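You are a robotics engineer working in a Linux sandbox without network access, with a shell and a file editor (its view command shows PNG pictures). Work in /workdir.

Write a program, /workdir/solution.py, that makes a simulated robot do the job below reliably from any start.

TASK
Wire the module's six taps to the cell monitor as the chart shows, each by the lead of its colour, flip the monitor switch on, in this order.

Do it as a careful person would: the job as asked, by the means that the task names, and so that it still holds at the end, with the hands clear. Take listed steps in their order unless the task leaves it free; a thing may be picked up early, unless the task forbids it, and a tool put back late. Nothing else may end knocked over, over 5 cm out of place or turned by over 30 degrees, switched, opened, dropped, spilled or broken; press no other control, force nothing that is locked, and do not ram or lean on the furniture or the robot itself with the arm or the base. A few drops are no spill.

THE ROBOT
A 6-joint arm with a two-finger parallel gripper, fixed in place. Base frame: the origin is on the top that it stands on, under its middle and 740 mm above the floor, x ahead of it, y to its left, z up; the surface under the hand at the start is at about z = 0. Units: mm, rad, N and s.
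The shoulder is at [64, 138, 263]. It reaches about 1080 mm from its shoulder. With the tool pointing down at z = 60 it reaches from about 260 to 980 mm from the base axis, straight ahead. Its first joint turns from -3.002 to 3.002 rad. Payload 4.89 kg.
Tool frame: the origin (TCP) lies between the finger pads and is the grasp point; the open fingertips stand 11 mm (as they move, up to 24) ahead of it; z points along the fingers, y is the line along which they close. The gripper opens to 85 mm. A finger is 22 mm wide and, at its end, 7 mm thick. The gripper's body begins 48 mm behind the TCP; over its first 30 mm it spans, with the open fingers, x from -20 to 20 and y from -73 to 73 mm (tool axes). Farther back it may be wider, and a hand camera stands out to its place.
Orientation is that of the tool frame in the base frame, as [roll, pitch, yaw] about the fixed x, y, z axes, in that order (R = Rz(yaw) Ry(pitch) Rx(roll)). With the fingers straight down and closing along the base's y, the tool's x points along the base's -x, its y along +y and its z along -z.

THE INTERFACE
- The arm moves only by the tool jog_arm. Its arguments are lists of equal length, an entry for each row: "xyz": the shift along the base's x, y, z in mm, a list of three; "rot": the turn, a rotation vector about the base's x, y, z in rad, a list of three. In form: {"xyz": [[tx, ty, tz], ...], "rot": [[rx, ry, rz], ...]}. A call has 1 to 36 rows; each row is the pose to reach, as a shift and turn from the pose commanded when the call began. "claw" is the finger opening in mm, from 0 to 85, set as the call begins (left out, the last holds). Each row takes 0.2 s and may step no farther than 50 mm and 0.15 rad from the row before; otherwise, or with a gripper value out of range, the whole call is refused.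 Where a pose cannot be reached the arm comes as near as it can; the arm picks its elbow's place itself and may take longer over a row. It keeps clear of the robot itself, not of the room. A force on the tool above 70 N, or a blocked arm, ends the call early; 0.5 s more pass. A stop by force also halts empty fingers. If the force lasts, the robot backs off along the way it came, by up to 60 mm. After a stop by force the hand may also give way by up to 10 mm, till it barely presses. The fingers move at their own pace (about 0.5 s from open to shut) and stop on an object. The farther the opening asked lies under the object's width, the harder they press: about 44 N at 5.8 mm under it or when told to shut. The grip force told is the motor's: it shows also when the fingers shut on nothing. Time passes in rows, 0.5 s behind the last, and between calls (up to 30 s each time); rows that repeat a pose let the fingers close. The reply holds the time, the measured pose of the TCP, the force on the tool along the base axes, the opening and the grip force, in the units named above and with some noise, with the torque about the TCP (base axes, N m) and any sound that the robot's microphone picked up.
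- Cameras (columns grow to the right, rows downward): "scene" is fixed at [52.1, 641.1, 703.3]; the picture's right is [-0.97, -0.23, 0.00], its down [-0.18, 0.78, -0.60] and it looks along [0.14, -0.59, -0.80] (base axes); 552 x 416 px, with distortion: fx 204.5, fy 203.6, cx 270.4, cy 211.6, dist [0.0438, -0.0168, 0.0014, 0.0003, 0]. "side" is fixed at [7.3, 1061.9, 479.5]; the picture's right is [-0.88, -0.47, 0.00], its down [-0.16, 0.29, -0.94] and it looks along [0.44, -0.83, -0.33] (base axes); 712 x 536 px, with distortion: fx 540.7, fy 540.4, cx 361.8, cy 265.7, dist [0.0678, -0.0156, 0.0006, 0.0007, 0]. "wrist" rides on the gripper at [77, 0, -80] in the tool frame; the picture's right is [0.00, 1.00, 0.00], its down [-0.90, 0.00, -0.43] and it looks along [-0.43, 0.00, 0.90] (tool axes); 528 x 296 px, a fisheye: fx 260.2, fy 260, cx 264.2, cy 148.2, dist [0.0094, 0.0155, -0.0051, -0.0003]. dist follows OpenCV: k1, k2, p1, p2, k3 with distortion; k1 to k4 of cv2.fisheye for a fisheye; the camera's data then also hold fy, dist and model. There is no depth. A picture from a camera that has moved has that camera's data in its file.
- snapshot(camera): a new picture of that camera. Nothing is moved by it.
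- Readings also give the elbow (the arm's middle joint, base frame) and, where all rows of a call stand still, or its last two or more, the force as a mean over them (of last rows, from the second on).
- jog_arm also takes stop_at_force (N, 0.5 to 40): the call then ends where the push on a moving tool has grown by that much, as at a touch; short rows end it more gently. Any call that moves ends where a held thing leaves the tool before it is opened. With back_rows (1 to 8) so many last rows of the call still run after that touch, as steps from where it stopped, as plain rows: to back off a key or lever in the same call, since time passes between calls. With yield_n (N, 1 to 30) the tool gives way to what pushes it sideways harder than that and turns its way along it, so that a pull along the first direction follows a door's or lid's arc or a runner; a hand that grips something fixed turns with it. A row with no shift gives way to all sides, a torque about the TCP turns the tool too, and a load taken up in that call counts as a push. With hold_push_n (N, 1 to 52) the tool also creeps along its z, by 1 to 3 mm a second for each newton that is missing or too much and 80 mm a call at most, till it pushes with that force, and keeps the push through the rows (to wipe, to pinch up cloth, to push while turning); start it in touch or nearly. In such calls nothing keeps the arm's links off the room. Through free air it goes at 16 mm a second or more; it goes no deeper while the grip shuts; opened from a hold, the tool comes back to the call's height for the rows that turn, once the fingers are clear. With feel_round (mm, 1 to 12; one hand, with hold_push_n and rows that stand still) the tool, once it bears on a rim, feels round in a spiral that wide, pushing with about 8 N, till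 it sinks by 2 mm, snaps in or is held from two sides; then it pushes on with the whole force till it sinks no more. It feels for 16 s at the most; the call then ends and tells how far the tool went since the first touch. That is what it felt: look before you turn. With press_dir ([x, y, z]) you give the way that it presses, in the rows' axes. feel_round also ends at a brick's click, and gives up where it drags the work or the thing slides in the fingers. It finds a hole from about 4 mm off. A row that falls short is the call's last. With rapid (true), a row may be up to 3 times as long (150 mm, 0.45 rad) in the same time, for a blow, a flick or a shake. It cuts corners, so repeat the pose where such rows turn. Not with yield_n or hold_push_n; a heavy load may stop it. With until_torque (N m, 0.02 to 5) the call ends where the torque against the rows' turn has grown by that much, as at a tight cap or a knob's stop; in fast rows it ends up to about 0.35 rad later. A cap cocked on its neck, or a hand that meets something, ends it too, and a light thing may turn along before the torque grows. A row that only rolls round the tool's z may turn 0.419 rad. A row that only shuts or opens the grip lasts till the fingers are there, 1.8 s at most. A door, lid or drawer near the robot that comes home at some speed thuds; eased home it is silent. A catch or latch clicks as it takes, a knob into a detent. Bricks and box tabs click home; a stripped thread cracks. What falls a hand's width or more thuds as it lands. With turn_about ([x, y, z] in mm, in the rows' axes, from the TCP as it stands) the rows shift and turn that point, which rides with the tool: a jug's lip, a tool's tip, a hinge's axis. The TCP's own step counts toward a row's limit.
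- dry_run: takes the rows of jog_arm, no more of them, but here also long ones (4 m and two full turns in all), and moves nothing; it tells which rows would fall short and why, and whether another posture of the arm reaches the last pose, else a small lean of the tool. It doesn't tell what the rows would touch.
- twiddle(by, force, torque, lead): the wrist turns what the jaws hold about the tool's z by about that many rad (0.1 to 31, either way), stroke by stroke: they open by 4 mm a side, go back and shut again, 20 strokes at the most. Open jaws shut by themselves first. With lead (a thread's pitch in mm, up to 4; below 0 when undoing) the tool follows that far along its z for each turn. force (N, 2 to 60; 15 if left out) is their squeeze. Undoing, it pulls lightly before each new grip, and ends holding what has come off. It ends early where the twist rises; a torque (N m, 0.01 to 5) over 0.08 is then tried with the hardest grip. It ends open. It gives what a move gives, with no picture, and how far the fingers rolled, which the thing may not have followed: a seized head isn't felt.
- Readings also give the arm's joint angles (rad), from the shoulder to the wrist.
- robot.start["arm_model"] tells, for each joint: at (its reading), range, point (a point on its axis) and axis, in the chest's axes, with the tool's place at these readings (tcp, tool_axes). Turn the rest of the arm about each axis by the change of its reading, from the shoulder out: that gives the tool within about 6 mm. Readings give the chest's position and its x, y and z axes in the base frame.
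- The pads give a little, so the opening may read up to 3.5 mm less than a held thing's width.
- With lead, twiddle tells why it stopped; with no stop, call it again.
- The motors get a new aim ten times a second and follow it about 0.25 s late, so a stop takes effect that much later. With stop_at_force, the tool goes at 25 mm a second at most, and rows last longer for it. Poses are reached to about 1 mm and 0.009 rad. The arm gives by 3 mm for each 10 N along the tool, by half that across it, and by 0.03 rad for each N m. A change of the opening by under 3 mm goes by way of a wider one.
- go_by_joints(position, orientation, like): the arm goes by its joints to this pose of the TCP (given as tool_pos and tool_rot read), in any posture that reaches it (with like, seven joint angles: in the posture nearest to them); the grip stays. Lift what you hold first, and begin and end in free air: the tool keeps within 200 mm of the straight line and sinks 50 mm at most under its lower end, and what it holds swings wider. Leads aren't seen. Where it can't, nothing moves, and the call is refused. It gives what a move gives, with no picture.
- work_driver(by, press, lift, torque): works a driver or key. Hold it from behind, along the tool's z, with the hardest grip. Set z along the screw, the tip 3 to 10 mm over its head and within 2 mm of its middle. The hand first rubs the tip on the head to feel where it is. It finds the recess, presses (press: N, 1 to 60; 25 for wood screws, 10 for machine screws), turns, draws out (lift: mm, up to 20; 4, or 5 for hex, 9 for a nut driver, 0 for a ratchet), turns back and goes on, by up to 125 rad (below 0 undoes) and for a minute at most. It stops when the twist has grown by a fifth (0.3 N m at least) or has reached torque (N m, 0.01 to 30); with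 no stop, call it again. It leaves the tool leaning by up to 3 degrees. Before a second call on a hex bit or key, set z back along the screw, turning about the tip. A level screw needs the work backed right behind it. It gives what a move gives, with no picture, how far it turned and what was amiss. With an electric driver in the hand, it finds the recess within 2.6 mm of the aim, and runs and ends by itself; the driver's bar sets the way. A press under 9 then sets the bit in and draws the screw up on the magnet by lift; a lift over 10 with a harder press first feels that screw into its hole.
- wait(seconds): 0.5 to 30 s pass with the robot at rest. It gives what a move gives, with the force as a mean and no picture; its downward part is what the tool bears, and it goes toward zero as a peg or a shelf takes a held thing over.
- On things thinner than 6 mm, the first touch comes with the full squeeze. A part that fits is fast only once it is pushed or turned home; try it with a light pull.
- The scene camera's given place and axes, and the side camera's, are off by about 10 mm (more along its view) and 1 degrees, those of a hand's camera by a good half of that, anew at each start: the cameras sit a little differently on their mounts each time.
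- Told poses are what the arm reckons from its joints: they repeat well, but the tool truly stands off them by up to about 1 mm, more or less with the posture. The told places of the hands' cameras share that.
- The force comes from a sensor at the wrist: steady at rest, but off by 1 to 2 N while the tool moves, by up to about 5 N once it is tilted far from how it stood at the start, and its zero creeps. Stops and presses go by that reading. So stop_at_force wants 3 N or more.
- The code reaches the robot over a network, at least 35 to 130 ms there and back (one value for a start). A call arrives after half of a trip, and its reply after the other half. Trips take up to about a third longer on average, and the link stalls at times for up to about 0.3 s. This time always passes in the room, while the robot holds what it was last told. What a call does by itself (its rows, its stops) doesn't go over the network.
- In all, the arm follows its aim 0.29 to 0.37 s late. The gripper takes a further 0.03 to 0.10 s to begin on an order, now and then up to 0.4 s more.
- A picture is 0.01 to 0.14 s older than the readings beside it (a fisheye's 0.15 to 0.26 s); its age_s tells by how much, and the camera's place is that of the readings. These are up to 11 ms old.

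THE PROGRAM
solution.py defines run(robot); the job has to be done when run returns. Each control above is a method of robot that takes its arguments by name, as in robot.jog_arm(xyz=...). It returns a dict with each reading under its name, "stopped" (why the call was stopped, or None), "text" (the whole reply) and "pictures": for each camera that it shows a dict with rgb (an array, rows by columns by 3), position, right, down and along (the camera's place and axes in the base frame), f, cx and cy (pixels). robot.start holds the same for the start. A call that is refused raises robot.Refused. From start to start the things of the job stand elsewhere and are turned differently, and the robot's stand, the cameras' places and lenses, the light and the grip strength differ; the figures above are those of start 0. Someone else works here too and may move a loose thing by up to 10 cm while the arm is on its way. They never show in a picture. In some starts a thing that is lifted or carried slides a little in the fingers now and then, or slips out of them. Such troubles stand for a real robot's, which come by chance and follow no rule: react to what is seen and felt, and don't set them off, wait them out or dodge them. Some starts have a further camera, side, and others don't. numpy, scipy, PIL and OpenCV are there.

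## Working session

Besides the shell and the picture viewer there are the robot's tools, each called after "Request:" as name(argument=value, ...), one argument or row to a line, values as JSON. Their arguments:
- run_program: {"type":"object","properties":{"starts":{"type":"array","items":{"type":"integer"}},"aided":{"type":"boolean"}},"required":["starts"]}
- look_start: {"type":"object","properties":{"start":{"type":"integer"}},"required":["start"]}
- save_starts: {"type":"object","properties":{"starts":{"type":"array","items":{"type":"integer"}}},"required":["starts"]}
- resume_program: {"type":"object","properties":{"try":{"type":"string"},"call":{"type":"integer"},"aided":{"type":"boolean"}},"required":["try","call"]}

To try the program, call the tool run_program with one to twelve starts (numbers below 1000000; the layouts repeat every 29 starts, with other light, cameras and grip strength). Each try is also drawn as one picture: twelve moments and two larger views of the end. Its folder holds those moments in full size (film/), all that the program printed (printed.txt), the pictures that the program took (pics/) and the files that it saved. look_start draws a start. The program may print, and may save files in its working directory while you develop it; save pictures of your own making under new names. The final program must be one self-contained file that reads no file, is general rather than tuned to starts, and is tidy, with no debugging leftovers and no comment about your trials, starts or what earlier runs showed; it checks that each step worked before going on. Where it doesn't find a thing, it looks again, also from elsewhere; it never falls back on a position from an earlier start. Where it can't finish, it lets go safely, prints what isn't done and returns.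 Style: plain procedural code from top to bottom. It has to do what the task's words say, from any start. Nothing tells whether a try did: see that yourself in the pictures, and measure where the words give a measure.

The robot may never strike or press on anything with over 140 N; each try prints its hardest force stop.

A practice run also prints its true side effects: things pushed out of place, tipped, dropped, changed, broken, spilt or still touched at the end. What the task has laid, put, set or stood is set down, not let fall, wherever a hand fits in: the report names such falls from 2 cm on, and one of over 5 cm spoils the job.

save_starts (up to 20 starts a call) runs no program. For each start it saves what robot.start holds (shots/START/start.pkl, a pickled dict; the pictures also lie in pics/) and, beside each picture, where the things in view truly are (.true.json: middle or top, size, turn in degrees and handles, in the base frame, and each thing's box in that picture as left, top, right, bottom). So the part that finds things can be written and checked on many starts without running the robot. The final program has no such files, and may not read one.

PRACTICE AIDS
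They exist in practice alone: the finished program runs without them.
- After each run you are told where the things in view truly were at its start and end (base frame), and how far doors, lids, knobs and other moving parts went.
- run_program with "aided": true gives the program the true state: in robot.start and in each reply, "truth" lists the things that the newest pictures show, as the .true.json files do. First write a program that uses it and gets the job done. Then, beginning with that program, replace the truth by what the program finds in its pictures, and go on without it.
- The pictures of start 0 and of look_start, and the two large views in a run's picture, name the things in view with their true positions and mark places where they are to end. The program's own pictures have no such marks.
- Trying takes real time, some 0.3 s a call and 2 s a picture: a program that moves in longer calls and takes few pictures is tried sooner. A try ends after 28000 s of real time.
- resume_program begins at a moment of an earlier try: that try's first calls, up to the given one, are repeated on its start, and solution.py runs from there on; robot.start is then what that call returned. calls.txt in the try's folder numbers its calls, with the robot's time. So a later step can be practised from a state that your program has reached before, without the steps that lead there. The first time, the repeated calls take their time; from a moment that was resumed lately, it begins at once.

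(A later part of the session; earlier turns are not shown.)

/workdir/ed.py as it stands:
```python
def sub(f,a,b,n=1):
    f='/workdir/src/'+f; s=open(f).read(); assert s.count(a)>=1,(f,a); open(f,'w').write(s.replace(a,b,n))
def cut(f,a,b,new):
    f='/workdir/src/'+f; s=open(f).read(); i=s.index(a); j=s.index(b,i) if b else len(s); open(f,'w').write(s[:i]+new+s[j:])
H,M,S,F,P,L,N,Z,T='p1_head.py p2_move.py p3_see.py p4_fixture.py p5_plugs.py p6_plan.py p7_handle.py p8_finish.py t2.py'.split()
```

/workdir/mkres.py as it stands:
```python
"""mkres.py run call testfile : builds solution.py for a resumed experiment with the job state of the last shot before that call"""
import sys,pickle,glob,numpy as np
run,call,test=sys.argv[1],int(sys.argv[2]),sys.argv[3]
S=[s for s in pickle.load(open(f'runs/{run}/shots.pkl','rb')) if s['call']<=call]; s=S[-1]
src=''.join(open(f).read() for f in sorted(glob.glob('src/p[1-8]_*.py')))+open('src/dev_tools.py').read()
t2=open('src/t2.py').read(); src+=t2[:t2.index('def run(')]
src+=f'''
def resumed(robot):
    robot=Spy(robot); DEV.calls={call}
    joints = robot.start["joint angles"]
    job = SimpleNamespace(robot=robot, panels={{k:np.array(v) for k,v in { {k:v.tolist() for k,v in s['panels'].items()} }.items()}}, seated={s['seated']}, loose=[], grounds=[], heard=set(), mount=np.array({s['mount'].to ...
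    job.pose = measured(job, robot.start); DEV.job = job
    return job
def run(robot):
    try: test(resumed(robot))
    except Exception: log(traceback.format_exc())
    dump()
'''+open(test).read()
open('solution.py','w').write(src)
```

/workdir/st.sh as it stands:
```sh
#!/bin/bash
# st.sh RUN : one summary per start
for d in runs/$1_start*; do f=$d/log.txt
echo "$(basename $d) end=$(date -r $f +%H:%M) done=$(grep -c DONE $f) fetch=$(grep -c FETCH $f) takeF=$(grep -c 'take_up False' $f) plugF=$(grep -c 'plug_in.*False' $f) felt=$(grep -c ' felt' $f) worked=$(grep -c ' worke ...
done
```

View /workdir/v.png

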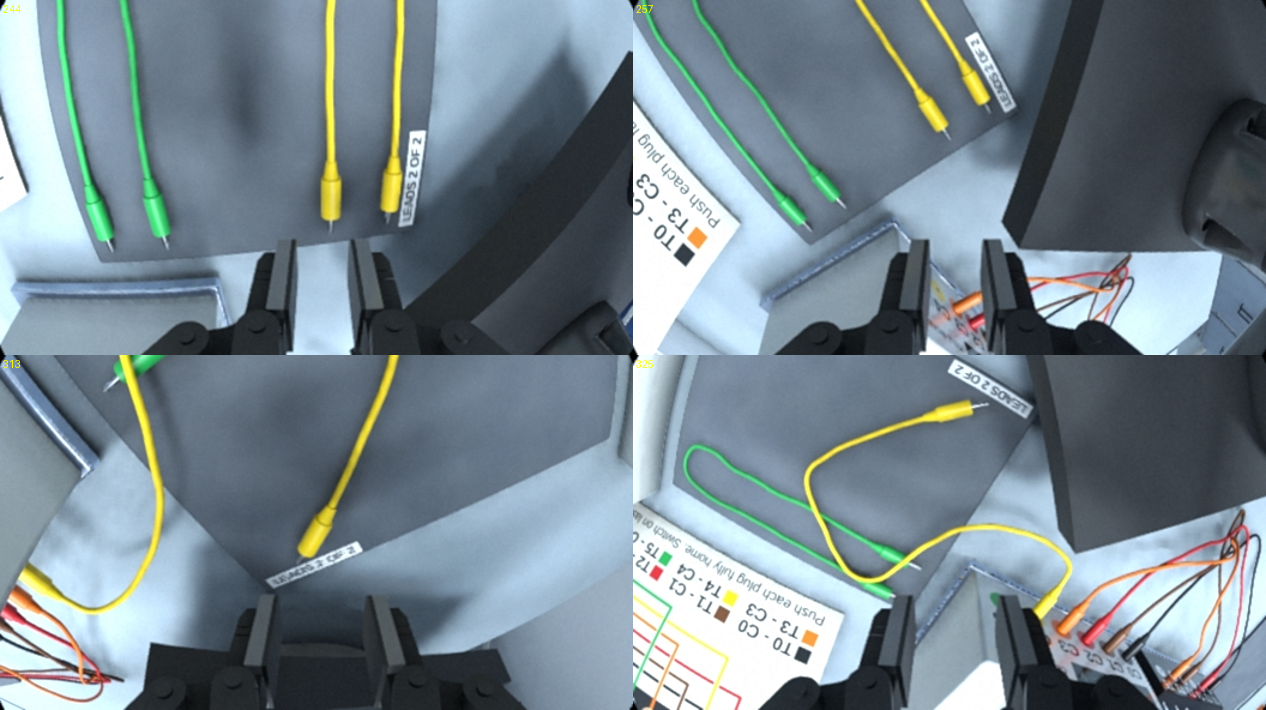

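```bash
cd /workdir/src; ls; wc -l p*.py t2.py dev_tools.py; cat build.sh st.sh mkres.py ed.py; cat p1_head.py
```

```text
dev_tools.py
p1_head.py
p2_move.py
p3_see.py
p4_fixture.py
p5_plugs.py
p6_plan.py
p7_handle.py
p8_finish.py
t1.py
t2.py
  214 p1_head.py
  119 p2_move.py
   63 p3_see.py
  146 p4_fixture.py
  142 p5_plugs.py
  121 p6_plan.py
  196 p7_handle.py
   59 p8_finish.py
   47 t2.py
   24 dev_tools.py
 1131 total
"""Wire the module's six taps to the cell monitor, then turn the monitor's switch on.

A pose is [x, y, z, yaw, pitch, roll]: the TCP in the base frame, the heading of a plug between
the fingers, the hand's lean back toward its camera, and its roll about that plug.
A frame is [x, y, z, yaw]: for a panel, the middle of its socket row and the way into it; for a
plug, the place where its pin leaves its body and the way that the pin points.
"""
import re
from types import SimpleNamespace

import cv2
import numpy as np
from scipy.ndimage import distance_transform_edt
from scipy.optimize import least_squares
from scipy.sparse.csgraph import dijkstra
from scipy.spatial.transform import Rotation

# The chart: lead n joins tap Tn to input Cn. Seen from the front, the taps stand in this order.
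COLOURS = ("black", "brown", "red", "orange", "yellow", "green")
TAP_ORDER = (0, 2, 4, 1, 3, 5)
HUES = (None, 22, 0, 20, 45, 135)

# Sizes of the parts, in mm.
SOCKET_Y = 85.0 - 34.0 * np.arange(6)
SOCKET_Z = 50.0
RING_RADIUS = {"monitor": 12.0, "module": 10.0}
MODULE_Y = 250.0
MONITOR_TOP, MODULE_TOP, KNOB_TOP = 125.0, 108.0, 152.0
KNOB = np.array([39.5, -55.0])
KNOB_OFF, KNOB_ON = np.radians(33.0), np.radians(-35.0)
BODY, PIN, CONE, RADIUS = 26.0, 14.0, 10.0, 6.0
CABLE_RADIUS, CABLE_REACH, CABLE_STEP = 2.5, 410.0, 6.0
TIP = 24.5
MAT = 8.0
HOVER = 70.0
STANDOFF = 5.0
RELEASE = 16.0
TRAVEL_COST = np.array([1, 1, 1, 80, 150, 150])
CAMERA = np.array([77.0, 0.0, -80.0])
SHOULDER = np.array([60.0, 0.0, 263.0])
MAST = np.array([-85.0, -170.0])

# A plug's outline in its frame, as points and the way inward, each x + iy: front, flanks, cone and cable.
OUTLINE = np.array([[y * 1j, -1] for y in np.linspace(-4.5, 4.5, 6)]
                   + [[x + y * side * 1j, -side * 1j] for side in (-1, 1) for x, y in (
                       (-2, 6), (-7, 6), (-11, 6), (-15, 6), (-19, 6), (-23, 6), (-29, 4.2), (-32, 3.5),
                       (-35, 2.7), (-38, 2.4), (-41, 2.4), (-44, 2.4))])
MATCH = 0.55
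SOFT = 0.08

# Where to look for the leads, in the monitor's frame.
SEARCH_SPOTS = [(-40, 440), (-40, -190), (-110, 330), (-110, 130), (-110, -70), (-40, 580), (-40, -330),
                (-200, 440), (-200, -190), (100, 480), (-240, 130)]

# Solids as [x from, x to, y from, y to, z from, z to].
STAND = [-120, 152, -210, 130, 70, 98]
MONITOR = [[0, 168, -110, 110, 0, MONITOR_TOP], [24, 55, -70, -40, MONITOR_TOP, 134]]
MODULE = [[0, 23, -105, 105, 0, 88], [23, 180, -92, 92, 0, 120]]
BASE_PLATE = [-8, 190, -122, 368, 0, 12]
CHART_AND_BIN = [[130, 300, -520, -130, 0, 290], [-120, 130, -640, -450, 0, 110]]
HAND = [[-14.5, 14.5, -32, 32, -20, -10], [-15.5, 15.5, -42, 42, -30, -20],
        [-17.5, 17.5, -54, 54, -48, -30], [-19.5, 19.5, -65, 65, -103, -48],
        [-34, 34, -34, 34, -240, -103], [-53, -20, -16, 16, -121, -83], [66, 100, -14, 14, -120, -80]]


class Unfinished(Exception):
    """A step that could not be done."""


# ---------------------------------------------------------------- geometry

def unit(angle):
    """Level unit vectors with these headings."""
    return np.stack([np.cos(angle), np.sin(angle), np.zeros_like(angle)], -1)


def spin(angle):
    return Rotation.from_euler("z", angle).as_matrix()


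def wrap(angle):
    return (angle + np.pi) % (2 * np.pi) - np.pi


def dot(a, b):
    return np.sum(a * b, -1)


def place(frame, x, y, z=0.0):
    """Base coordinates of points given along a frame's axes, with z as their height."""
    local = np.stack(np.broadcast_arrays(x, y, z), -1)
    return local @ spin(frame[3]).T + [frame[0], frame[1], 0.0]


def local(frame, points):
    """The reverse of place."""
    return (points - np.array([frame[0], frame[1], 0.0])) @ spin(frame[3])


def axes(poses):
    """The tool's axes, as columns, at these poses."""
    angles = poses[..., [3, 5, 4]] * [1, 1, -1]
    matrix = Rotation.from_euler("ZXY", angles.reshape(-1, 3)).as_matrix()
    return matrix.reshape(poses.shape[:-1] + (3, 3)) * [-1, 1, -1]


def poses_with(points, held_at, yaw, pitch, roll):
    """The poses that bring the tool's point held_at onto these points."""
    angles = np.stack(np.broadcast_arrays(yaw, pitch, roll), -1).astype(float)
    poses = np.concatenate([np.zeros_like(angles), angles], -1)
    poses[..., :3] = points - dot(axes(poses), np.asarray(held_at, float)[..., None, :])
    return poses


def shifted(poses, by):
    return poses + np.r_[by, 0.0, 0.0, 0.0]


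def grid(*values):
    """Every combination of these values, as one flat array for each."""
    return [part.ravel() for part in np.meshgrid(*values, indexing="ij")]


def solid(limits, frame=(0.0, 0.0, 0.0, 0.0)):
    """A box in a frame, as its middle, axes and half sizes."""
    limits = np.reshape(limits, (3, 2)).astype(float)
    return place(frame, *limits.mean(1)), spin(frame[3]), np.diff(limits)[:, 0] / 2


def hand_parts(opening):
    pad, finger = opening / 2 + 7, opening / 2 + 13.5
    return [[-11, 11, -pad, pad, 0, TIP], [-12, 12, -finger, finger, -10, TIP - 3]] + HAND


def clearance(poses, parts, solids):
    """For each pose, the least gap up to 20 mm between the hand's parts and the solids, by separating axes."""
    if not len(poses):
        return np.zeros(0)
    limits = np.reshape(parts, (-1, 3, 2))
    halves = np.diff(limits)[..., 0] / 2
    tool = axes(poses)
    middles = poses[:, None, :3] + limits.mean(2) @ tool.transpose(0, 2, 1)
    gaps = np.full(len(poses), 20.0)
    for middle, frame, half in solids:
        offsets = (middles - middle) @ frame
        pose, part = np.nonzero((abs(offsets) - half).max(-1) < np.linalg.norm(halves, axis=1) + 20)
        own = (frame.T @ tool[pose]).transpose(0, 2, 1)
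        fixed = np.broadcast_to(np.eye(3), own.shape)
        crossed = np.cross(own[:, :, None], fixed[:, None]).reshape(-1, 9, 3) + 1e-9
        ways = np.concatenate([own, fixed, crossed / np.linalg.norm(crossed, axis=-1, keepdims=True)], 1)
        apart = (abs(dot(ways, offsets[pose, part, None])) - abs(ways) @ half
                 - dot(abs(ways @ own.transpose(0, 2, 1)), halves[part, None]))
        np.minimum.at(gaps, pose, apart.max(1))
    return gaps


def to_segment(points, start, end):
    span = end - start
    share = np.clip(dot(points - start, span) / (dot(span, span) + 1e-9), 0, 1)
    return np.linalg.norm(points - start - share[:, None] * span, axis=-1)


def slack(poses):
    """For each pose, about how many mm the arm has to spare before it meets itself or a joint's end."""
    tool = axes(poses)
    wrist = poses[:, :3] - 242 * tool[:, :, 2] - SHOULDER
    radius = np.maximum(np.hypot(wrist[:, 0], wrist[:, 1]), 135)
    first = np.arctan2(wrist[:, 1], wrist[:, 0]) - np.arcsin(134 / radius)
    ahead, aside = unit(first), unit(first + np.pi / 2)
    link = np.cross(aside, tool[:, :, 2])
    link /= np.linalg.norm(link, axis=-1, keepdims=True)
    out, up = dot(wrist + 100 * link, ahead), wrist[:, 2] + 100 * link[:, 2]
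    span = np.hypot(out, up)
    bend = np.arccos(np.clip((span ** 2 - 425 ** 2 - 392 ** 2) / (2 * 425 * 392), -1, 1))
    second = np.arctan2(out, up) - np.arctan2(392 * np.sin(bend), 425 + 392 * np.cos(bend))
    last = np.arctan2(dot(tool[:, :, 0], np.cross(tool[:, :, 2], link)), dot(tool[:, :, 0], link))
    last = first - poses[:, 3] + wrap(last - first + poses[:, 3])
    root = SHOULDER + 138 * aside
    elbow = root + 425 * (np.sin(second)[:, None] * ahead + np.cos(second)[:, None] * [0, 0, 1])
    mast = np.broadcast_to(MAST, (len(poses), 2))
    return np.min([span - np.interp(up, [75, 100, 150], [150, 152, 158]), 800 - span, out - 60,
                   200 * (3.02 - abs(last)), 200 * (first + 1.84),
                   to_segment(mast, elbow[:, :2], (elbow - 131 * aside)[:, :2]) - 112,
                   to_segment(poses[:, :3] + tool @ CAMERA, root, elbow) - 115,
                   to_segment(poses[:, :3] - 142 * tool[:, :, 2], root, elbow) - 200,
                   clearance(poses, hand_parts(24), [solid(STAND)]) - 12], 0)


def bench_solids(job):
    """The module, the monitor and what else stands on the bench."""
    monitor, module = job.panels["monitor"], job.panels["module"]
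    bar = np.r_[place(monitor, *KNOB), monitor[3] + KNOB_OFF]
    return ([solid(box, monitor) for box in MONITOR + [BASE_PLATE] + CHART_AND_BIN]
            + [solid(box, module) for box in MODULE] + [solid([-18, 18, -6, 6, MONITOR_TOP, KNOB_TOP + 1], bar)])


def plug_solid(frame):
    return solid([-BODY - CONE / 2, 0, -5, 5, frame[2] - 4.5, frame[2] + 4.5], frame)


def socket_frame(job, socket):
    """The frame of a plug that is home in this socket, a pair of a panel's name and a lead's number."""
    name, lead = socket
    panel = job.panels[name]
    column = lead if name == "monitor" else TAP_ORDER.index(lead)
    return np.r_[place(panel, 0.0, SOCKET_Y[column], panel[2]), panel[3]]


def obstacles(job):
    if not job.panels:
        return []
    return bench_solids(job) + [plug_solid(socket_frame(job, socket)) for socket in job.seated]

cat: build.sh: No such file or directory
cat: st.sh: No such file or directory
cat: mkres.py: No such file or directory
cat: ed.py: No such file or directory
```

```bash
cd /workdir/src; cat p2_move.py p6_plan.py
```

```text
# ---------------------------------------------------------------- motion

def measured(job, reply):
    """The pose that a reply tells, with its yaw counted on from the commanded one."""
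    tool = Rotation.from_euler("xyz", reply["tool_rot"]).as_matrix() * [-1, 1, -1]
    yaw, roll, pitch = Rotation.from_matrix(tool).as_euler("ZXY")
    return np.r_[reply["tool_pos"], job.pose[3] + wrap(yaw - job.pose[3]), -pitch, roll]


def rows_through(start, stops, step):
    """Poses at most a step apart from the start through the stops, with a rest at each stop."""
    rows = []
    for stop in stops:
        change = stop - start
        count = int(np.ceil(max(np.linalg.norm(change[:3]) / step, np.linalg.norm(change[3:]) / 0.12)))
        if count:
            rows += [start + change * (k + 1) / count for k in range(count)] + [stop]
        start = stop
    return np.array(rows or [start])


def as_jog(start, rows):
    """Rows as shifts and turns from the start."""
    turns = Rotation.from_matrix(axes(rows) @ axes(start).T).as_rotvec()
    for k in range(1, len(turns)):
        other = turns[k] * (1 - 2 * np.pi / (np.linalg.norm(turns[k]) + 1e-9))
        if np.linalg.norm(other - turns[k - 1]) < np.linalg.norm(turns[k] - turns[k - 1]):
            turns[k] = other
    return {"xyz": (rows[:, :3] - start[:3]).tolist(), "rot": turns.tolist()}


def move(job, *stops, step=40.0, rest=1, **options):
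    """Go straight through the stops. The last reply is returned; job.arrived tells how it ended."""
    rows = rows_through(job.pose, stops, step)
    rows = np.vstack([rows] + [rows[-1:]] * (rest - 1))
    while len(rows):
        too_far = np.flatnonzero(np.linalg.norm(rows[:, 3:] - job.pose[3:], axis=1) > 2.4)
        count = min(36, len(rows), *too_far[:1])
        reply = job.robot.jog_arm(**as_jog(job.pose, rows[:count]), **options)
        job.pose, rows = rows[count - 1], rows[count:]
        job.heard.update(re.findall(r"\w+", " ".join(re.findall(r"^heard.*", reply["text"], re.MULTILINE))))
        job.arrived = not reply["stopped"] and "out of reach" not in reply["text"]
        if not job.arrived or "hold_push_n" in options:
            job.pose = measured(job, reply)
            break
    job.reading = reply
    return reply


def grip(job, opening):
    """Set the fingers and return the gap that they come to."""
    job.opening = max(opening, 12)
    return move(job, job.pose, rest=4, claw=opening)["finger_gap"]


def within_reach(job, stops):
    """Ask the arm whether it can pass through these stops."""
    rows = rows_through(job.pose, stops, 60.0)
    rows = rows[np.unique(np.linspace(0, len(rows) - 1, 36).round().astype(int))]
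    try:
        return "short" not in job.robot.dry_run(**as_jog(job.pose, rows))["text"]
    except job.robot.Refused:
        return False


def route(job, goal, hold, wary):
    """The shortest clear way to the goal through random poses, as its stops, or None."""
    ends, solids, random = np.array([job.pose, goal]), obstacles(job), np.random.default_rng(wary)
    parts = hand_parts(job.opening) + (hold.parts if hold else [])
    end_gaps, end_slacks = clearance(ends, parts, solids), slack(ends)
    anchor = hold.anchor if hold else goal[:3]
    tether = max(CABLE_REACH, *np.linalg.norm(ends[:, :3] - anchor, axis=1) + 20) if hold else np.inf

    def clear(poses):
        offsets = poses[:, None] - ends
        away = np.maximum(np.linalg.norm(offsets * TRAVEL_COST, axis=2) - 25, 0)
        height = np.min(ends[:, 2] - 1 + np.linalg.norm(offsets[..., :2], axis=2), 1).clip(None, 100)
        return ((poses[:, 2] > height) & (np.linalg.norm(poses[:, :3] - anchor, axis=1) < tether)
                & (slack(poses) > np.min(np.minimum(end_slacks - 1, 2) + 0.1 * wary * away, 1).clip(None, 2 + 6 * wary))
                & (clearance(poses, parts, solids) > np.min(end_gaps - 0.5 + 0.3 * away, 1).clip(None, 12)))

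    if clear(rows_through(job.pose, [goal], 8.0)).all():
        return [goal]
    nodes = ends[0] + random.uniform(-0.4, 1.4, (2000, 1)).clip(0, 1) * (ends[1] - ends[0])
    nodes[:, 2] += random.exponential(60, 2000)
    nodes += random.normal(0, [110, 110, 0, 0.4, 0.25, 0.35], (2000, 6)) * random.uniform(0, 1, (2000, 1)) ** 2
    nodes = np.vstack([ends, nodes[clear(nodes)][:130 + 60 * wary]])
    a, b = np.triu_indices(len(nodes), 1)
    for share in (0.5, 0.2, 0.8):
        keep = clear(nodes[a] + share * (nodes[b] - nodes[a]))
        a, b = a[keep], b[keep]
    lengths = np.full((len(nodes), len(nodes)), np.inf)
    lengths[a, b] = lengths[b, a] = np.linalg.norm((nodes[a] - nodes[b]) * TRAVEL_COST, axis=1) + 30
    checked = set()
    for _ in range(1000):
        parents, path = dijkstra(lengths, indices=1, return_predecessors=True)[1], [0]
        if parents[0] < 0:
            return None
        while path[-1] != 1:
            path.append(parents[path[-1]])
        for a, b in set(zip(path, path[1:])) - checked:
            checked.add((a, b))
            if not clear(rows_through(nodes[a], [nodes[b]], 8.0)).all():
                lengths[a, b] = lengths[b, a] = np.inf
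        if np.isfinite(lengths[path[:-1], path[1:]]).all():
            return list(nodes[path[1:]])
    return None


def travel(job, goal, then=(), hold=None):
    """Go to the goal by a clear way, provided that the poses 'then' can be reached from there."""
    for wary in range(3):
        stops = route(job, goal, hold, wary)
        if stops and within_reach(job, stops + list(then)):
            move(job, *stops, step=25.0 if hold else 40.0, rest=2)
            return job.arrived
    return False


# ---------------------------------------------------------------- planning how to hold a plug

def lowest(pitch, roll, opening, tip=TIP):
    """How far the lowest corner of the fingertips lies below the TCP."""
    return (11 * abs(np.sin(pitch)) + tip * np.cos(pitch)) * np.cos(roll) + (opening / 2 + 7) * abs(np.sin(roll))


def grip_point(pitch, roll, opening, radius):
    """The point of the tool on the axis of a lying plug or cable, with the fingertips just off the ground."""
    x = np.clip(22 * np.sin(pitch), -6, 6)
    below = (lowest(pitch, roll, opening) + 0.12 * radius - radius) / np.cos(roll)
    return np.stack([x, x * 0, (below - x * np.sin(pitch)) / np.cos(pitch)], -1)


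def along_plug(pitch):
    """The way that a held plug points, in the tool's axes."""
    return np.stack([-np.cos(pitch), pitch * 0, np.sin(pitch)], -1)


def on_lead(plug, depth):
    """The frames of the lead at these distances behind a plug's front."""
    return np.stack([np.interp(depth / CABLE_STEP, np.arange(len(values)), values) for values in plug.path.T], -1)


def backed(poses, distance):
    """Poses drawn back along the fingers."""
    return np.concatenate([poses[..., :3] - distance * axes(poses)[..., 2], poses[..., 3:]], -1)


def seat_poses(job, socket, front, pitch):
    """For each hold, given by the tool's point at the plug's front: poses with the plug home, and their costs."""
    home = socket_frame(job, socket)
    hold, roll = grid(np.arange(len(pitch)), np.radians(np.arange(-44, 53, 2)))
    poses = poses_with(home[:3], front[hold], home[3], pitch[hold], roll)
    before = shifted(poses, -(PIN + STANDOFF) * unit(home[3]))
    spare = np.min([slack(poses), slack(before), slack(backed(poses, 15)), slack(backed(before, 15))], 0)
    gap = clearance(poses, hand_parts(RELEASE), obstacles(job))
    cost = (3 * abs(roll) + np.interp(gap, [-1.5, 0, 2, 5], [20, 9, 3, 0], left=np.inf)
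            + np.interp(spare, [-3, 0, 4, 12], [20, 6, 1.5, 0], left=np.inf))
    return poses.reshape(len(pitch), -1, 6), cost.reshape(len(pitch), -1)


def ranked_grasps(job, plug, shun, pitches, depths, costs, skews, half_turns, rise):
    """The clear ways to take up a lead, best first. Each hold has a pitch, a depth behind the front and a cost."""
    hold, skew, roll, half_turns = grid(np.flatnonzero(np.isfinite(costs)), np.radians(skews),
                                        np.radians([0, -4, 4, -8, 8, -12, 12]), half_turns)
    if not len(hold):
        return []
    pitch, depth, facing = pitches[hold], depths[hold], job.panels["monitor"][3]
    radius, opening = np.where(depth > BODY, CABLE_RADIUS, RADIUS), 20 + 28 * abs(skew)
    spots, point = on_lead(plug, depth), grip_point(pitch, roll, opening, radius)
    turn = wrap(spots[:, 3] - facing) + skew + np.pi * half_turns
    poses = poses_with(spots[:, :3] - np.outer(RADIUS - radius, [0, 0, 1]), point, facing + turn, pitch, roll)
    spare = np.min([slack(shifted(poses, [0, 0, -MAT])), slack(backed(poses, rise / 2)), slack(backed(poses, rise))], 0)
    cost = costs[hold] + abs(turn) + 4 * abs(pitch) + 8 * abs(skew) + 20 * abs(roll) + np.interp(spare, [0, 4, 8], [6, 2, 0])
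    for pose in shun:
        cost += 6 * ((np.linalg.norm(poses[:, :3] - pose[:3], axis=1) < 8) & (abs(poses[:, 3] - pose[3]) < 0.15))
    bite = 0.88 * radius - (opening / 2 + 7) * abs(np.sin(roll))
    order = np.flatnonzero((spare > 0) & (bite > 1.5) & ((abs(turn) < 3.6) | (rise < HOVER)))
    order = order[np.argsort(cost[order])][:4000]
    others = [plug_solid(other.frame) for other in job.loose if np.linalg.norm(other.frame[:2] - plug.frame[:2]) > 9]
    for width in np.unique(opening[order]):
        some = order[opening[order] == width]
        cost[some] += np.interp(clearance(poses[some], hand_parts(width), obstacles(job)), [0, 1, 5], [1e3, 4, 0])
        cost[some] += np.interp(clearance(poses[some], hand_parts(width)[:1], others), [-4, 0, 3], [12, 3, 0])
        x, y = grid(np.arange(-10, 11, 2), np.outer([-1, 1], width / 2 + np.array([1, 3, 5, 7])))
        tips = poses[some, None, :3] + np.c_[x, y, x * 0 + TIP] @ axes(poses[some]).transpose(0, 2, 1)
        cost[some] += 15 * roughness(job, tips).mean(1)
    return [SimpleNamespace(pose=poses[k], point=point[k], depth=depth[k], radius=radius[k], opening=opening[k],
                            cost=cost[k], sense=-1 if half_turns[k] % 2 else 1, fits=rise == HOVER, rise=rise)
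            for k in order[np.argsort(cost[order])][:24:2] if cost[k] < 500]


def fitting_grasps(job, plug, socket, shun):
    """Ways to take up a plug by which it can go straight into the socket."""
    pitches, depths = grid(np.radians([-30, -20, -10, -4, -2, 0, 3, 7, 12, 18]), [13, 16, 19, 22, 24, 26])
    fronts = grip_point(pitches, 0.0, 20, RADIUS) + depths[:, None] * along_plug(pitches)
    costs = seat_poses(job, socket, fronts, pitches)[1].min(1)
    costs += np.interp(depths, [13, 16, 22, 24, 26], [0.3, 0, 0.6, 1.2, 3])
    return ranked_grasps(job, plug, shun, pitches, depths, costs, [0, -12, 12, -25, 25], [-2, 0, 2], HOVER)


def fetching_grasps(job, plug, shun):
    """Ways to take up a plug, by its body or by its cable, so as to lay it in a better place."""
    depths = np.r_[10, 16, 22, np.arange(52, CABLE_STEP * len(plug.path) - 15, 15)]
    pitches, depths = grid(np.radians([-45, -35, -25, -12, 0, 12, 25, 35, 45]), depths)
    costs = np.where(depths > BODY, 2 + depths / 25, 0)
    return ranked_grasps(job, plug, shun, pitches, depths, costs, [0, -20, 20, -40, 40], range(-2, 3), 30.0)


def resting_places(job, hold):
    """Poses that lay the held plug on plain ground where it is easy to take up, best first, with its frames."""
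    steps, turns = np.arange(-180.0, 181.0, 15.0), np.radians(np.arange(-150, 151, 15))
    x, y, turn = grid(steps, steps, turns)
    fronts, solids, facing = place(hold.origin, x, y, MAT + RADIUS), obstacles(job), job.panels["monitor"][3]
    heading = facing + wrap(hold.yaw + turn + (hold.sense < 0) * np.pi - facing)
    easy = np.zeros(len(x), bool)
    for pitch in np.radians([0, 15]):
        later = poses_with(fronts, grip_point(pitch, 0.0, 20, RADIUS) + 22 * along_plug(pitch), heading, pitch, 0.0)
        some = np.flatnonzero((np.minimum(slack(later), slack(backed(later, HOVER))) > 2) & ~easy)
        easy[some] = clearance(later[some], hand_parts(20), solids) > 5
    easy = easy.reshape(len(steps), len(steps), len(turns))
    margin = distance_transform_edt(easy, (15, 15, 8)) - distance_transform_edt(~easy, (15, 15, 8))
    cost = (np.hypot(x, y) / 40 + np.maximum(x, 0) / 8 * (not hold.fits) + abs(turn) + abs(heading - facing)
            + np.interp(margin.ravel(), [-300, -8, 8, 45], [150, 20, 10, 0]))
    near = np.flatnonzero(np.linalg.norm(fronts - hold.anchor, axis=1) < CABLE_REACH)
    pick, roll = grid(near[np.argsort(cost[near])][:4000], np.radians([0, -18, 18, -35, 35]))
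    fronts, heading, cost = fronts[pick], heading[pick], cost[pick] + 6 * abs(roll)
    poses = poses_with(fronts, hold.front, hold.yaw + turn[pick], hold.pitch, roll)
    poses[:, 2] = MAT + lowest(hold.pitch, roll, 22)
    order = np.flatnonzero(np.minimum(slack(poses), slack(backed(poses, 30))) > 2)
    order = order[clearance(poses[order], hand_parts(24) + hold.parts, solids) > 5]
    if not len(order):
        return []
    along, aside = grid(np.arange(-45.0, 16.0, 3.0), np.arange(-18.0, 19.0, 3.0))
    ground = (fronts[order, None] + along[:, None] * unit(heading[order])[:, None]
              + aside[:, None] * unit(heading[order] + np.pi / 2)[:, None])
    order = order[np.argsort(cost[order] + 40 * roughness(job, ground).mean(1))]
    return [(poses[k], np.r_[fronts[k], heading[k]]) for k in order[:30:3]]
```

```bash
cd /workdir/src; cat p7_handle.py p8_finish.py t2.py dev_tools.py
```

```text
# ---------------------------------------------------------------- handling a plug

def settle(job, pose):
    """Take out what the arm misses of this pose."""
    for _ in range(2):
        miss = pose - measured(job, job.reading)
        if np.linalg.norm(miss * [1, 1, 1, 50, 50, 50]) > 0.4:
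            move(job, job.pose + miss, rest=2)


def touch(job, goal, force=4.0):
    """Creep toward the goal till something is met; return the pose reached."""
    return measured(job, move(job, goal, step=2.0, stop_at_force=force))


def holding(job, fits=False):
    """Whether the fingers are shut on a part of a lead; with 'fits', on the body of a plug."""
    return (10.0 if fits else 1.5) < job.reading["finger_gap"] < (13.0 if fits else 15.0)


def first_reached(job, grasps):
    """Bring the open fingers over the first of these grasps that the arm can reach, and return it."""
    for grasp in grasps:
        if travel(job, backed(grasp.pose, grasp.rise), then=[grasp.pose]):
            grip(job, grasp.opening)
            return grasp
    return None


def hover_over(job, plug, socket, shun):
    """Bring the open fingers over a plug, following it if it has moved. Returns the plug and the grasp."""
    for _ in range(5):
        grasp = first_reached(job, fitting_grasps(job, plug, socket, shun))
        if grasp is None:
            cable = on_lead(plug, 90.0)
            if go_to_view(job, cable[:3], cable[3] - np.pi / 2, 310):
                plug = seen_again(job, plug, cable) or plug
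            return plug, first_reached(job, fetching_grasps(job, plug, shun))
        before, plug = plug.frame, seen_again(job, plug, plug.frame)
        if plug is None:
            shun.append(grasp.pose)
            break
        turn = wrap(plug.frame[3] - before[3])
        if np.linalg.norm(plug.frame[:2] - before[:2]) < 5 and abs(turn) < 0.1:
            grasp.pose[3] += turn
            return plug, grasp
    return None, None


def hold_of(job, plug, grasp):
    """Where the plug lies in the tool's axes, the boxes round it, and where the lead's other end is."""
    way = grasp.sense * along_plug(grasp.pose[4])
    points = grasp.point + np.linspace(min(grasp.depth - BODY - CONE, 0), grasp.depth + PIN, 4)[:, None] * way
    parts = [np.c_[np.minimum(a, b) - [0, 4, 4], np.maximum(a, b) + [0, 4, 4]].ravel() for a, b in zip(points, points[1:])]
    others = [socket_frame(job, socket) for socket in job.seated if socket[1] == plug.lead]
    others += [other.frame for other in job.loose if other.lead == plug.lead] + [plug.frame]
    return SimpleNamespace(front=grasp.point + grasp.depth * way, pitch=grasp.pose[4], yaw=grasp.pose[3], parts=parts,
                           sense=grasp.sense, fits=grasp.fits, lead=plug.lead, origin=plug.frame,
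                           anchor=others[0][:3] - (BODY + CONE) * unit(others[0][3]))


def take_up(job, plug, socket, shun):
    """Grip a lying lead and lift it. Returns how it is held, or None."""
    plug, grasp = hover_over(job, plug, socket, shun)
    if grasp is None:
        return None
    shun.append(grasp.pose)
    sight = on_lead(plug, grasp.depth)[:3] - plug.eye

    def pose_on(ground):
        spot = plug.eye + sight * (ground + grasp.radius - plug.eye[2]) / sight[2]
        return poses_with(spot, grasp.point, *grasp.pose[3:])

    high, low = pose_on(MAT), pose_on(0.0)
    move(job, high + (high - low) * 2, step=20.0)
    reached = touch(job, high + (low - high) * 1.75)
    tip = TIP - 57 + np.sqrt(57 ** 2 - (grasp.opening / 2 - 5) ** 2)
    ground = reached[2] - lowest(reached[4], reached[5], grasp.opening, tip)
    if -2.5 < ground < MAT + 2.5:
        move(job, pose_on(ground), step=3.0, rest=2)
        settle(job, pose_on(ground))
        grip(job, 0)
        move(job, shifted(job.pose, [0, 0, 8]), backed(shifted(job.pose, [0, 0, 8]), 20), step=12.0)
        if holding(job):
            job.loose = [other for other in job.loose if other is not plug]
            return hold_of(job, plug, grasp)
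        touch(job, pose_on(ground))
        grip(job, grasp.opening)
    move(job, backed(job.pose, 30))
    return None


def let_go(job):
    """Lower the hand till it or its load touches, open it and draw it back."""
    touch(job, np.r_[job.pose[:2], lowest(job.pose[4], job.pose[5], 12) - 3, job.pose[3:]])
    move(job, shifted(job.pose, [0, 0, 1]))
    grip(job, 22)
    move(job, backed(job.pose, 30), step=15.0)


def set_down(job, hold):
    """Lay the held plug where it is easy to take up again."""
    for pose, frame in resting_places(job, hold):
        if travel(job, backed(pose, 30), then=[pose], hold=hold):
            move(job, shifted(pose, [0, 0, 12]), step=15.0)
            job.loose.insert(0, SimpleNamespace(lead=hold.lead, frame=frame))
            break
    let_go(job)


def draw_out(job, hold, seat):
    """Pull the cable nearly straight past the socket, so that its slack comes to lie low and clear of the stand."""
    across = np.sign((seat[:3] - hold.anchor) @ unit(seat[3] + np.pi / 2))
    slant, height, roll = grid(np.radians(np.arange(8, 41, 4)), [95.0, 115.0], np.radians([0, -15, 15, -30, 30]))
    places = hold.anchor + CABLE_REACH * unit(seat[3] + across * (np.pi / 2 + slant))
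    poses = np.c_[places[:, :2], height, np.tile(seat[3:5], (len(roll), 1)), roll]
    cable = hold.anchor + np.linspace(0, 1, 40)[:, None, None] * (places - hold.anchor)
    room = np.linalg.norm(cable[..., :2] - cable[..., :2].clip(STAND[0:4:2], STAND[1:4:2]), axis=-1).min(0)
    order = np.argsort(abs(slant - 0.25) + abs(roll) + height / 100)
    order = order[((slack(poses) > 4) & (room > 15))[order]]
    for pose in poses[order[:3]]:
        if travel(job, pose, hold=hold):
            return


def work_in(job, seat):
    """Push on a plug whose pin is in the hole, lowering and raising the hand in case the plug is held askew."""
    ahead = unit(seat[3])
    up = np.cross(ahead, axes(seat)[:, 1])
    first = -1 if (job.pose - seat)[:3] @ up > -1 else 1
    for way, count in ((0, 1), (first, 5), (-first, 7)):
        for _ in range(count):
            if "snap" in job.heard:
                return
            reply = move(job, shifted(job.pose, 2 * way * up), rest=4, hold_push_n=19.0, press_dir=ahead.tolist())
            PROBE(job, 'worked', seat)
            if -way * np.dot(reply["contact_force"], up) > 16:
                break


def plug_in(job, hold, socket):
    """Carry the held plug to its socket and push it home. Tells whether it is in."""
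    seats, costs = (values[0] for values in seat_poses(job, socket, hold.front[None], np.array([hold.pitch])))
    ahead = unit(seats[0, 3])
    if any(lead == hold.lead for _, lead in job.seated):
        draw_out(job, hold, seats[0])
        PROBE(job, 'drawn', None, local(job.panels['monitor'], job.pose[:3]), np.degrees(job.pose[5]))
    for seat in seats[np.argsort(costs)[:min(6, np.isfinite(costs).sum())]]:
        before = shifted(seat, -(PIN + STANDOFF) * ahead)
        if not holding(job, True) or travel(job, before, then=[seat], hold=hold):
            break
    else:
        return False
    if not holding(job, True):
        return False
    settle(job, before)
    PROBE(job, 'before', seat, socket, hold)
    job.heard.discard("snap")
    touch(job, shifted(job.pose, (PIN + STANDOFF + 10) * ahead), 15.0)
    PROBE(job, 'pushed', seat)
    tip = hold.front + PIN * along_plug(hold.pitch)
    for width in (4, 7):
        if "snap" not in job.heard and (measured(job, job.reading) - seat)[:3] @ ahead < -6:
            reply = move(job, job.pose, rest=3, hold_push_n=8.0, feel_round=width, press_dir=ahead.tolist())
            PROBE(job, 'felt', seat)
            move(job, poses_with(job.pose[:3] + axes(job.pose) @ tip, tip, *seat[3:]), step=2.0)
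            if "sank" in (reply["stopped"] or ""):
                break
    work_in(job, seat)
    if "snap" in job.heard:
        grip(job, RELEASE)
        move(job, backed(job.pose, 15), step=8.0)
        job.seated.append(socket)
        return True
    move(job, shifted(job.pose, ((before - job.pose)[:3] @ ahead) * ahead), before, step=5.0)
    return False


def wire(job, lead):
    """Put the loose plugs of a lead into their sockets, the plug that lies farther out first."""
    shun = []
    for _ in range(14):
        free = [(name, lead) for name in job.panels if (name, lead) not in job.seated]
        if not free:
            return
        plug = max(search(job, lead, len(free)), key=lambda plug: local(job.panels["monitor"], plug.frame[:3])[0])
        socket = min(free, key=lambda socket: np.linalg.norm(socket_frame(job, socket)[:2] - plug.frame[:2]))
        hold = take_up(job, plug, socket, shun)
        if hold and hold.fits and plug_in(job, hold, socket):
            continue
        if hold and holding(job):
            set_down(job, hold)
        elif job.opening < 20:
            grip(job, 20)


# ---------------------------------------------------------------- checking the plugs and switching on

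def plug_contrast(job, picture, socket):
    """How much more a seated plug's place has of its lead's colour than the ground to either side."""
    x, y = np.meshgrid(np.arange(-BODY - 3.0, -8.0), [-14.0, -12.0, -2.0, 0.0, 2.0, 12.0, 14.0])
    frame = socket_frame(job, socket)
    values = sample(balanced(picture), project(picture, job.mount, place(frame, x, y, frame[2])), 128)
    like = likeness(values, socket[1])
    return np.median(like[2:5]) - max(np.median(like[:2]), np.median(like[5:]))


def check_plugs(job):
    """Look at both panels, and strike off the plugs that no view shows in their sockets."""
    for name, panel in job.panels.items():
        unseen, views = [socket for socket in job.seated if socket[0] == name], 0
        for turn in (0.0, 0.6, -0.6):
            if unseen and go_to_view(job, place(panel, -45.0, 0.0, SOCKET_Z + 10), panel[3] + turn, 210):
                picture, views = snapshot(job), views + 1
                PROBE(job, 'contrast', None, [round(float(plug_contrast(job, picture, socket)), 2) for socket in unseen])
                unseen = [socket for socket in unseen if plug_contrast(job, picture, socket) < 0.1]
        if views:
            job.seated = [socket for socket in job.seated if socket not in unseen]


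def knob_angle(job):
    """Look at the switch from above and return the heading of its white mark in the monitor's frame."""
    monitor = job.panels["monitor"]
    if not go_to_view(job, place(monitor, *KNOB, KNOB_TOP + 1), monitor[3], 170):
        raise Unfinished("the switch could not be looked at")
    picture, angles = snapshot(job), np.radians(np.arange(-60.0, 61.0, 2.0))
    along, aside = grid(np.arange(8.0, 15.0), np.arange(-4.0, 4.5, 1.0))
    spots = complex(*KNOB) + np.exp(1j * angles)[:, None] * (along + 1j * aside)
    values = sample(picture["rgb"], project(picture, job.mount, place(monitor, spots.real, spots.imag, KNOB_TOP)), 0)
    across = values.mean(-1).reshape(len(angles), -1, 9).mean(1)
    return angles[np.argmax(across[:, 3:6].mean(1) - np.maximum(across[:, :2].mean(1), across[:, 7:].mean(1)))]


def switch_on(job):
    """Turn the switch's bar till it clicks in, and see that its mark points to ON."""
    monitor = job.panels["monitor"]
    for _ in range(4):
        angle = knob_angle(job)
        PROBE(job, 'knob', None, np.degrees(angle))
        if angle < KNOB_ON + 0.2:
            return
        start = np.r_[place(monitor, *KNOB, KNOB_TOP - 12 + TIP), monitor[3] + angle, 0, 0]
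        end = np.r_[start[:3], monitor[3] + KNOB_ON - 0.05, 0, 0]
        grip(job, 28)
        if not travel(job, backed(start, 30), then=[start, end]):
            continue
        if touch(job, start)[2] < start[2] + 4:
            grip(job, 8)
            move(job, *np.linspace(start, end, 8)[1:], until_torque=0.3)
            PROBE(job, 'turn', end)
            grip(job, 28)
        move(job, backed(job.pose, 30), step=15.0)
    raise Unfinished("the switch is not on")


def tplugs(job, lead):
    out=[]
    for t in DEV.truth or []:
        if t['name']==COLOURS[lead]+' plug':
            h=np.radians(t['yaw']+90); out.append('(%.0f,%.0f,%.0f|%.0f,%s)'%(*local(job.panels['monitor'],np.array(t['centre'])),np.degrees(wrap(h-job.panels['monitor'][3])), t.get('tilt')))
    return ' '.join(out)
def PROBE(job, what, seat, *more):
    if seat is None: return log('  ',what,*more)
    m=measured(job,job.reading); L=lambda v:local(np.r_[0,0,0,seat[3]],np.array(v)).round(1); r=job.reading
    text=''
    if what=='before':
        socket,hold=more; DEV.tag=(what,socket,hold); snapshot(job); DEV.tag=None; text=tplugs(job,socket[1])
    log('  ',what,L(m[:3]-seat[:3]),'F',L(r['contact_force']).round(),'gap',r['finger_gap'],text,*((np.degrees(m[3]-job.panels['monitor'][3]).round(),r['ft_torque'],job.heard) if what=='turn' else ()))
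def traced(name, show):
    old=globals()[name]
    def new(job,*a,**k):
        r=old(job,*a,**k); show(job,r,*a); return r
    globals()[name]=new
def fr(job,f): return np.r_[local(job.panels['monitor'],f[:3])[:2],np.degrees(wrap(f[3]-job.panels['monitor'][3]))].round(1)
traced('search',lambda job,r,lead,w: log('search',COLOURS[lead],[(fr(job,p.frame).tolist(),float(round(p.match,2))) for p in r],'truth',tplugs(job,lead)))
traced('hover_over',lambda job,r,*a: log(' hover',None if r[1] is None else (fr(job,r[0].frame).tolist(),float(round(r[0].match,2)),'d',int(r[1].depth),'ypr',np.degrees(wrap(r[1].pose[3:]-[r[0].frame[3],0,0])).round().tolist(),'cost',float(round(r[1].cost,1)),'' if r[1].fits else 'FETCH')))
traced('take_up',lambda job,r,*a: log(' take_up',bool(r),'gap',job.reading['finger_gap']))
traced('plug_in',lambda job,r,hold,s: log(' plug_in',s,r,'roll',round(np.degrees(job.pose[5]))))
traced('set_down',lambda job,r,hold: log(' set_down',fr(job,job.loose[0].frame)))
traced('travel',lambda job,r,goal,*a: r or log('   no route',fr(job,goal),goal[2:].round(2)))
def run(robot):
    robot = Spy(robot)
    joints = robot.start["joint angles"]
    job = SimpleNamespace(robot=robot, panels={}, seated=[], loose=[], grounds=[], heard=set(), mount=np.zeros(6), opening=85, pose=np.r_[0, 0, 0, joints[0] - joints[6], 0, 0])
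    job.pose = measured(job, robot.start); DEV.job = job
    try:
        locate_sockets(job)
        mon = job.panels['monitor']; log('monitor',mon*[1,1,1,57.3],local(mon,job.panels['module'][:3]))
        grip(job, 20)
        for _ in range(3):
            for lead in range(6):
                wire(job, lead)
                if not all((name, lead) in job.seated for name in job.panels): raise Unfinished(COLOURS[lead])
            check_plugs(job)
            if len(job.seated) == 12: break
        switch_on(job)
        log('DONE', job.heard)
        go_to_view(job,place(mon,-60.,100.,50.),mon[3],380); snapshot(job)
        for t in DEV.truth or []:
            if t['name'].endswith('lead'): log('LEAD',t['name'],local(mon,np.array(t['corners'])[:2]).round().tolist(),t['top_z'])
    except Exception: log(traceback.format_exc())
    dump()

# ================= development only =================
import pickle, time, traceback
np.set_printoptions(suppress=True, precision=2, linewidth=220)
LOG = open('log.txt', 'w'); DEV = SimpleNamespace(shots=[], calls=0, t=0, truth=None, job=None)
def log(*a):
    print(f'[{DEV.calls} {DEV.t:.0f}s]', *a, file=LOG, flush=True)
class Spy:
    def __init__(self, robot): self.r = robot; self.start = robot.start; self.Refused = robot.Refused
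    def __getattr__(self, name):
        def call(**kw):
            r = getattr(self.r, name)(**kw); DEV.calls += 1; DEV.t = r.get('time_s', DEV.t)
            if name == 'snapshot':
                DEV.truth = r.get('truth'); j = DEV.job
                DEV.shots.append(dict(call=DEV.calls, pic=r['pictures'].get('wrist'), truth=DEV.truth, pose=j.pose.copy(), mount=j.mount.copy(), panels=dict(j.panels), opening=j.opening, seated=list(j.seated), tag=getattr(DEV,'tag',None)))
            if name == 'dry_run' and 'short' in r['text']: log('DRY', r['text'][r['text'].find('('):][:90])
            if name == 'jog_arm':
                odd = [l[:100] for l in r['text'].split('\n') if l.startswith(('heard', 'out of reach'))]
                odd=[o for o in odd if o!='heard: snap']
                if r['stopped'] and 'as much as was asked' not in r['stopped'] and 'it sank and bears' not in r['stopped']: odd.append(r['stopped'][:90])
                if odd: log('   ', odd)
            return r
        return call
def dump(): pickle.dump(DEV.shots, open('shots.pkl', 'wb'))
```

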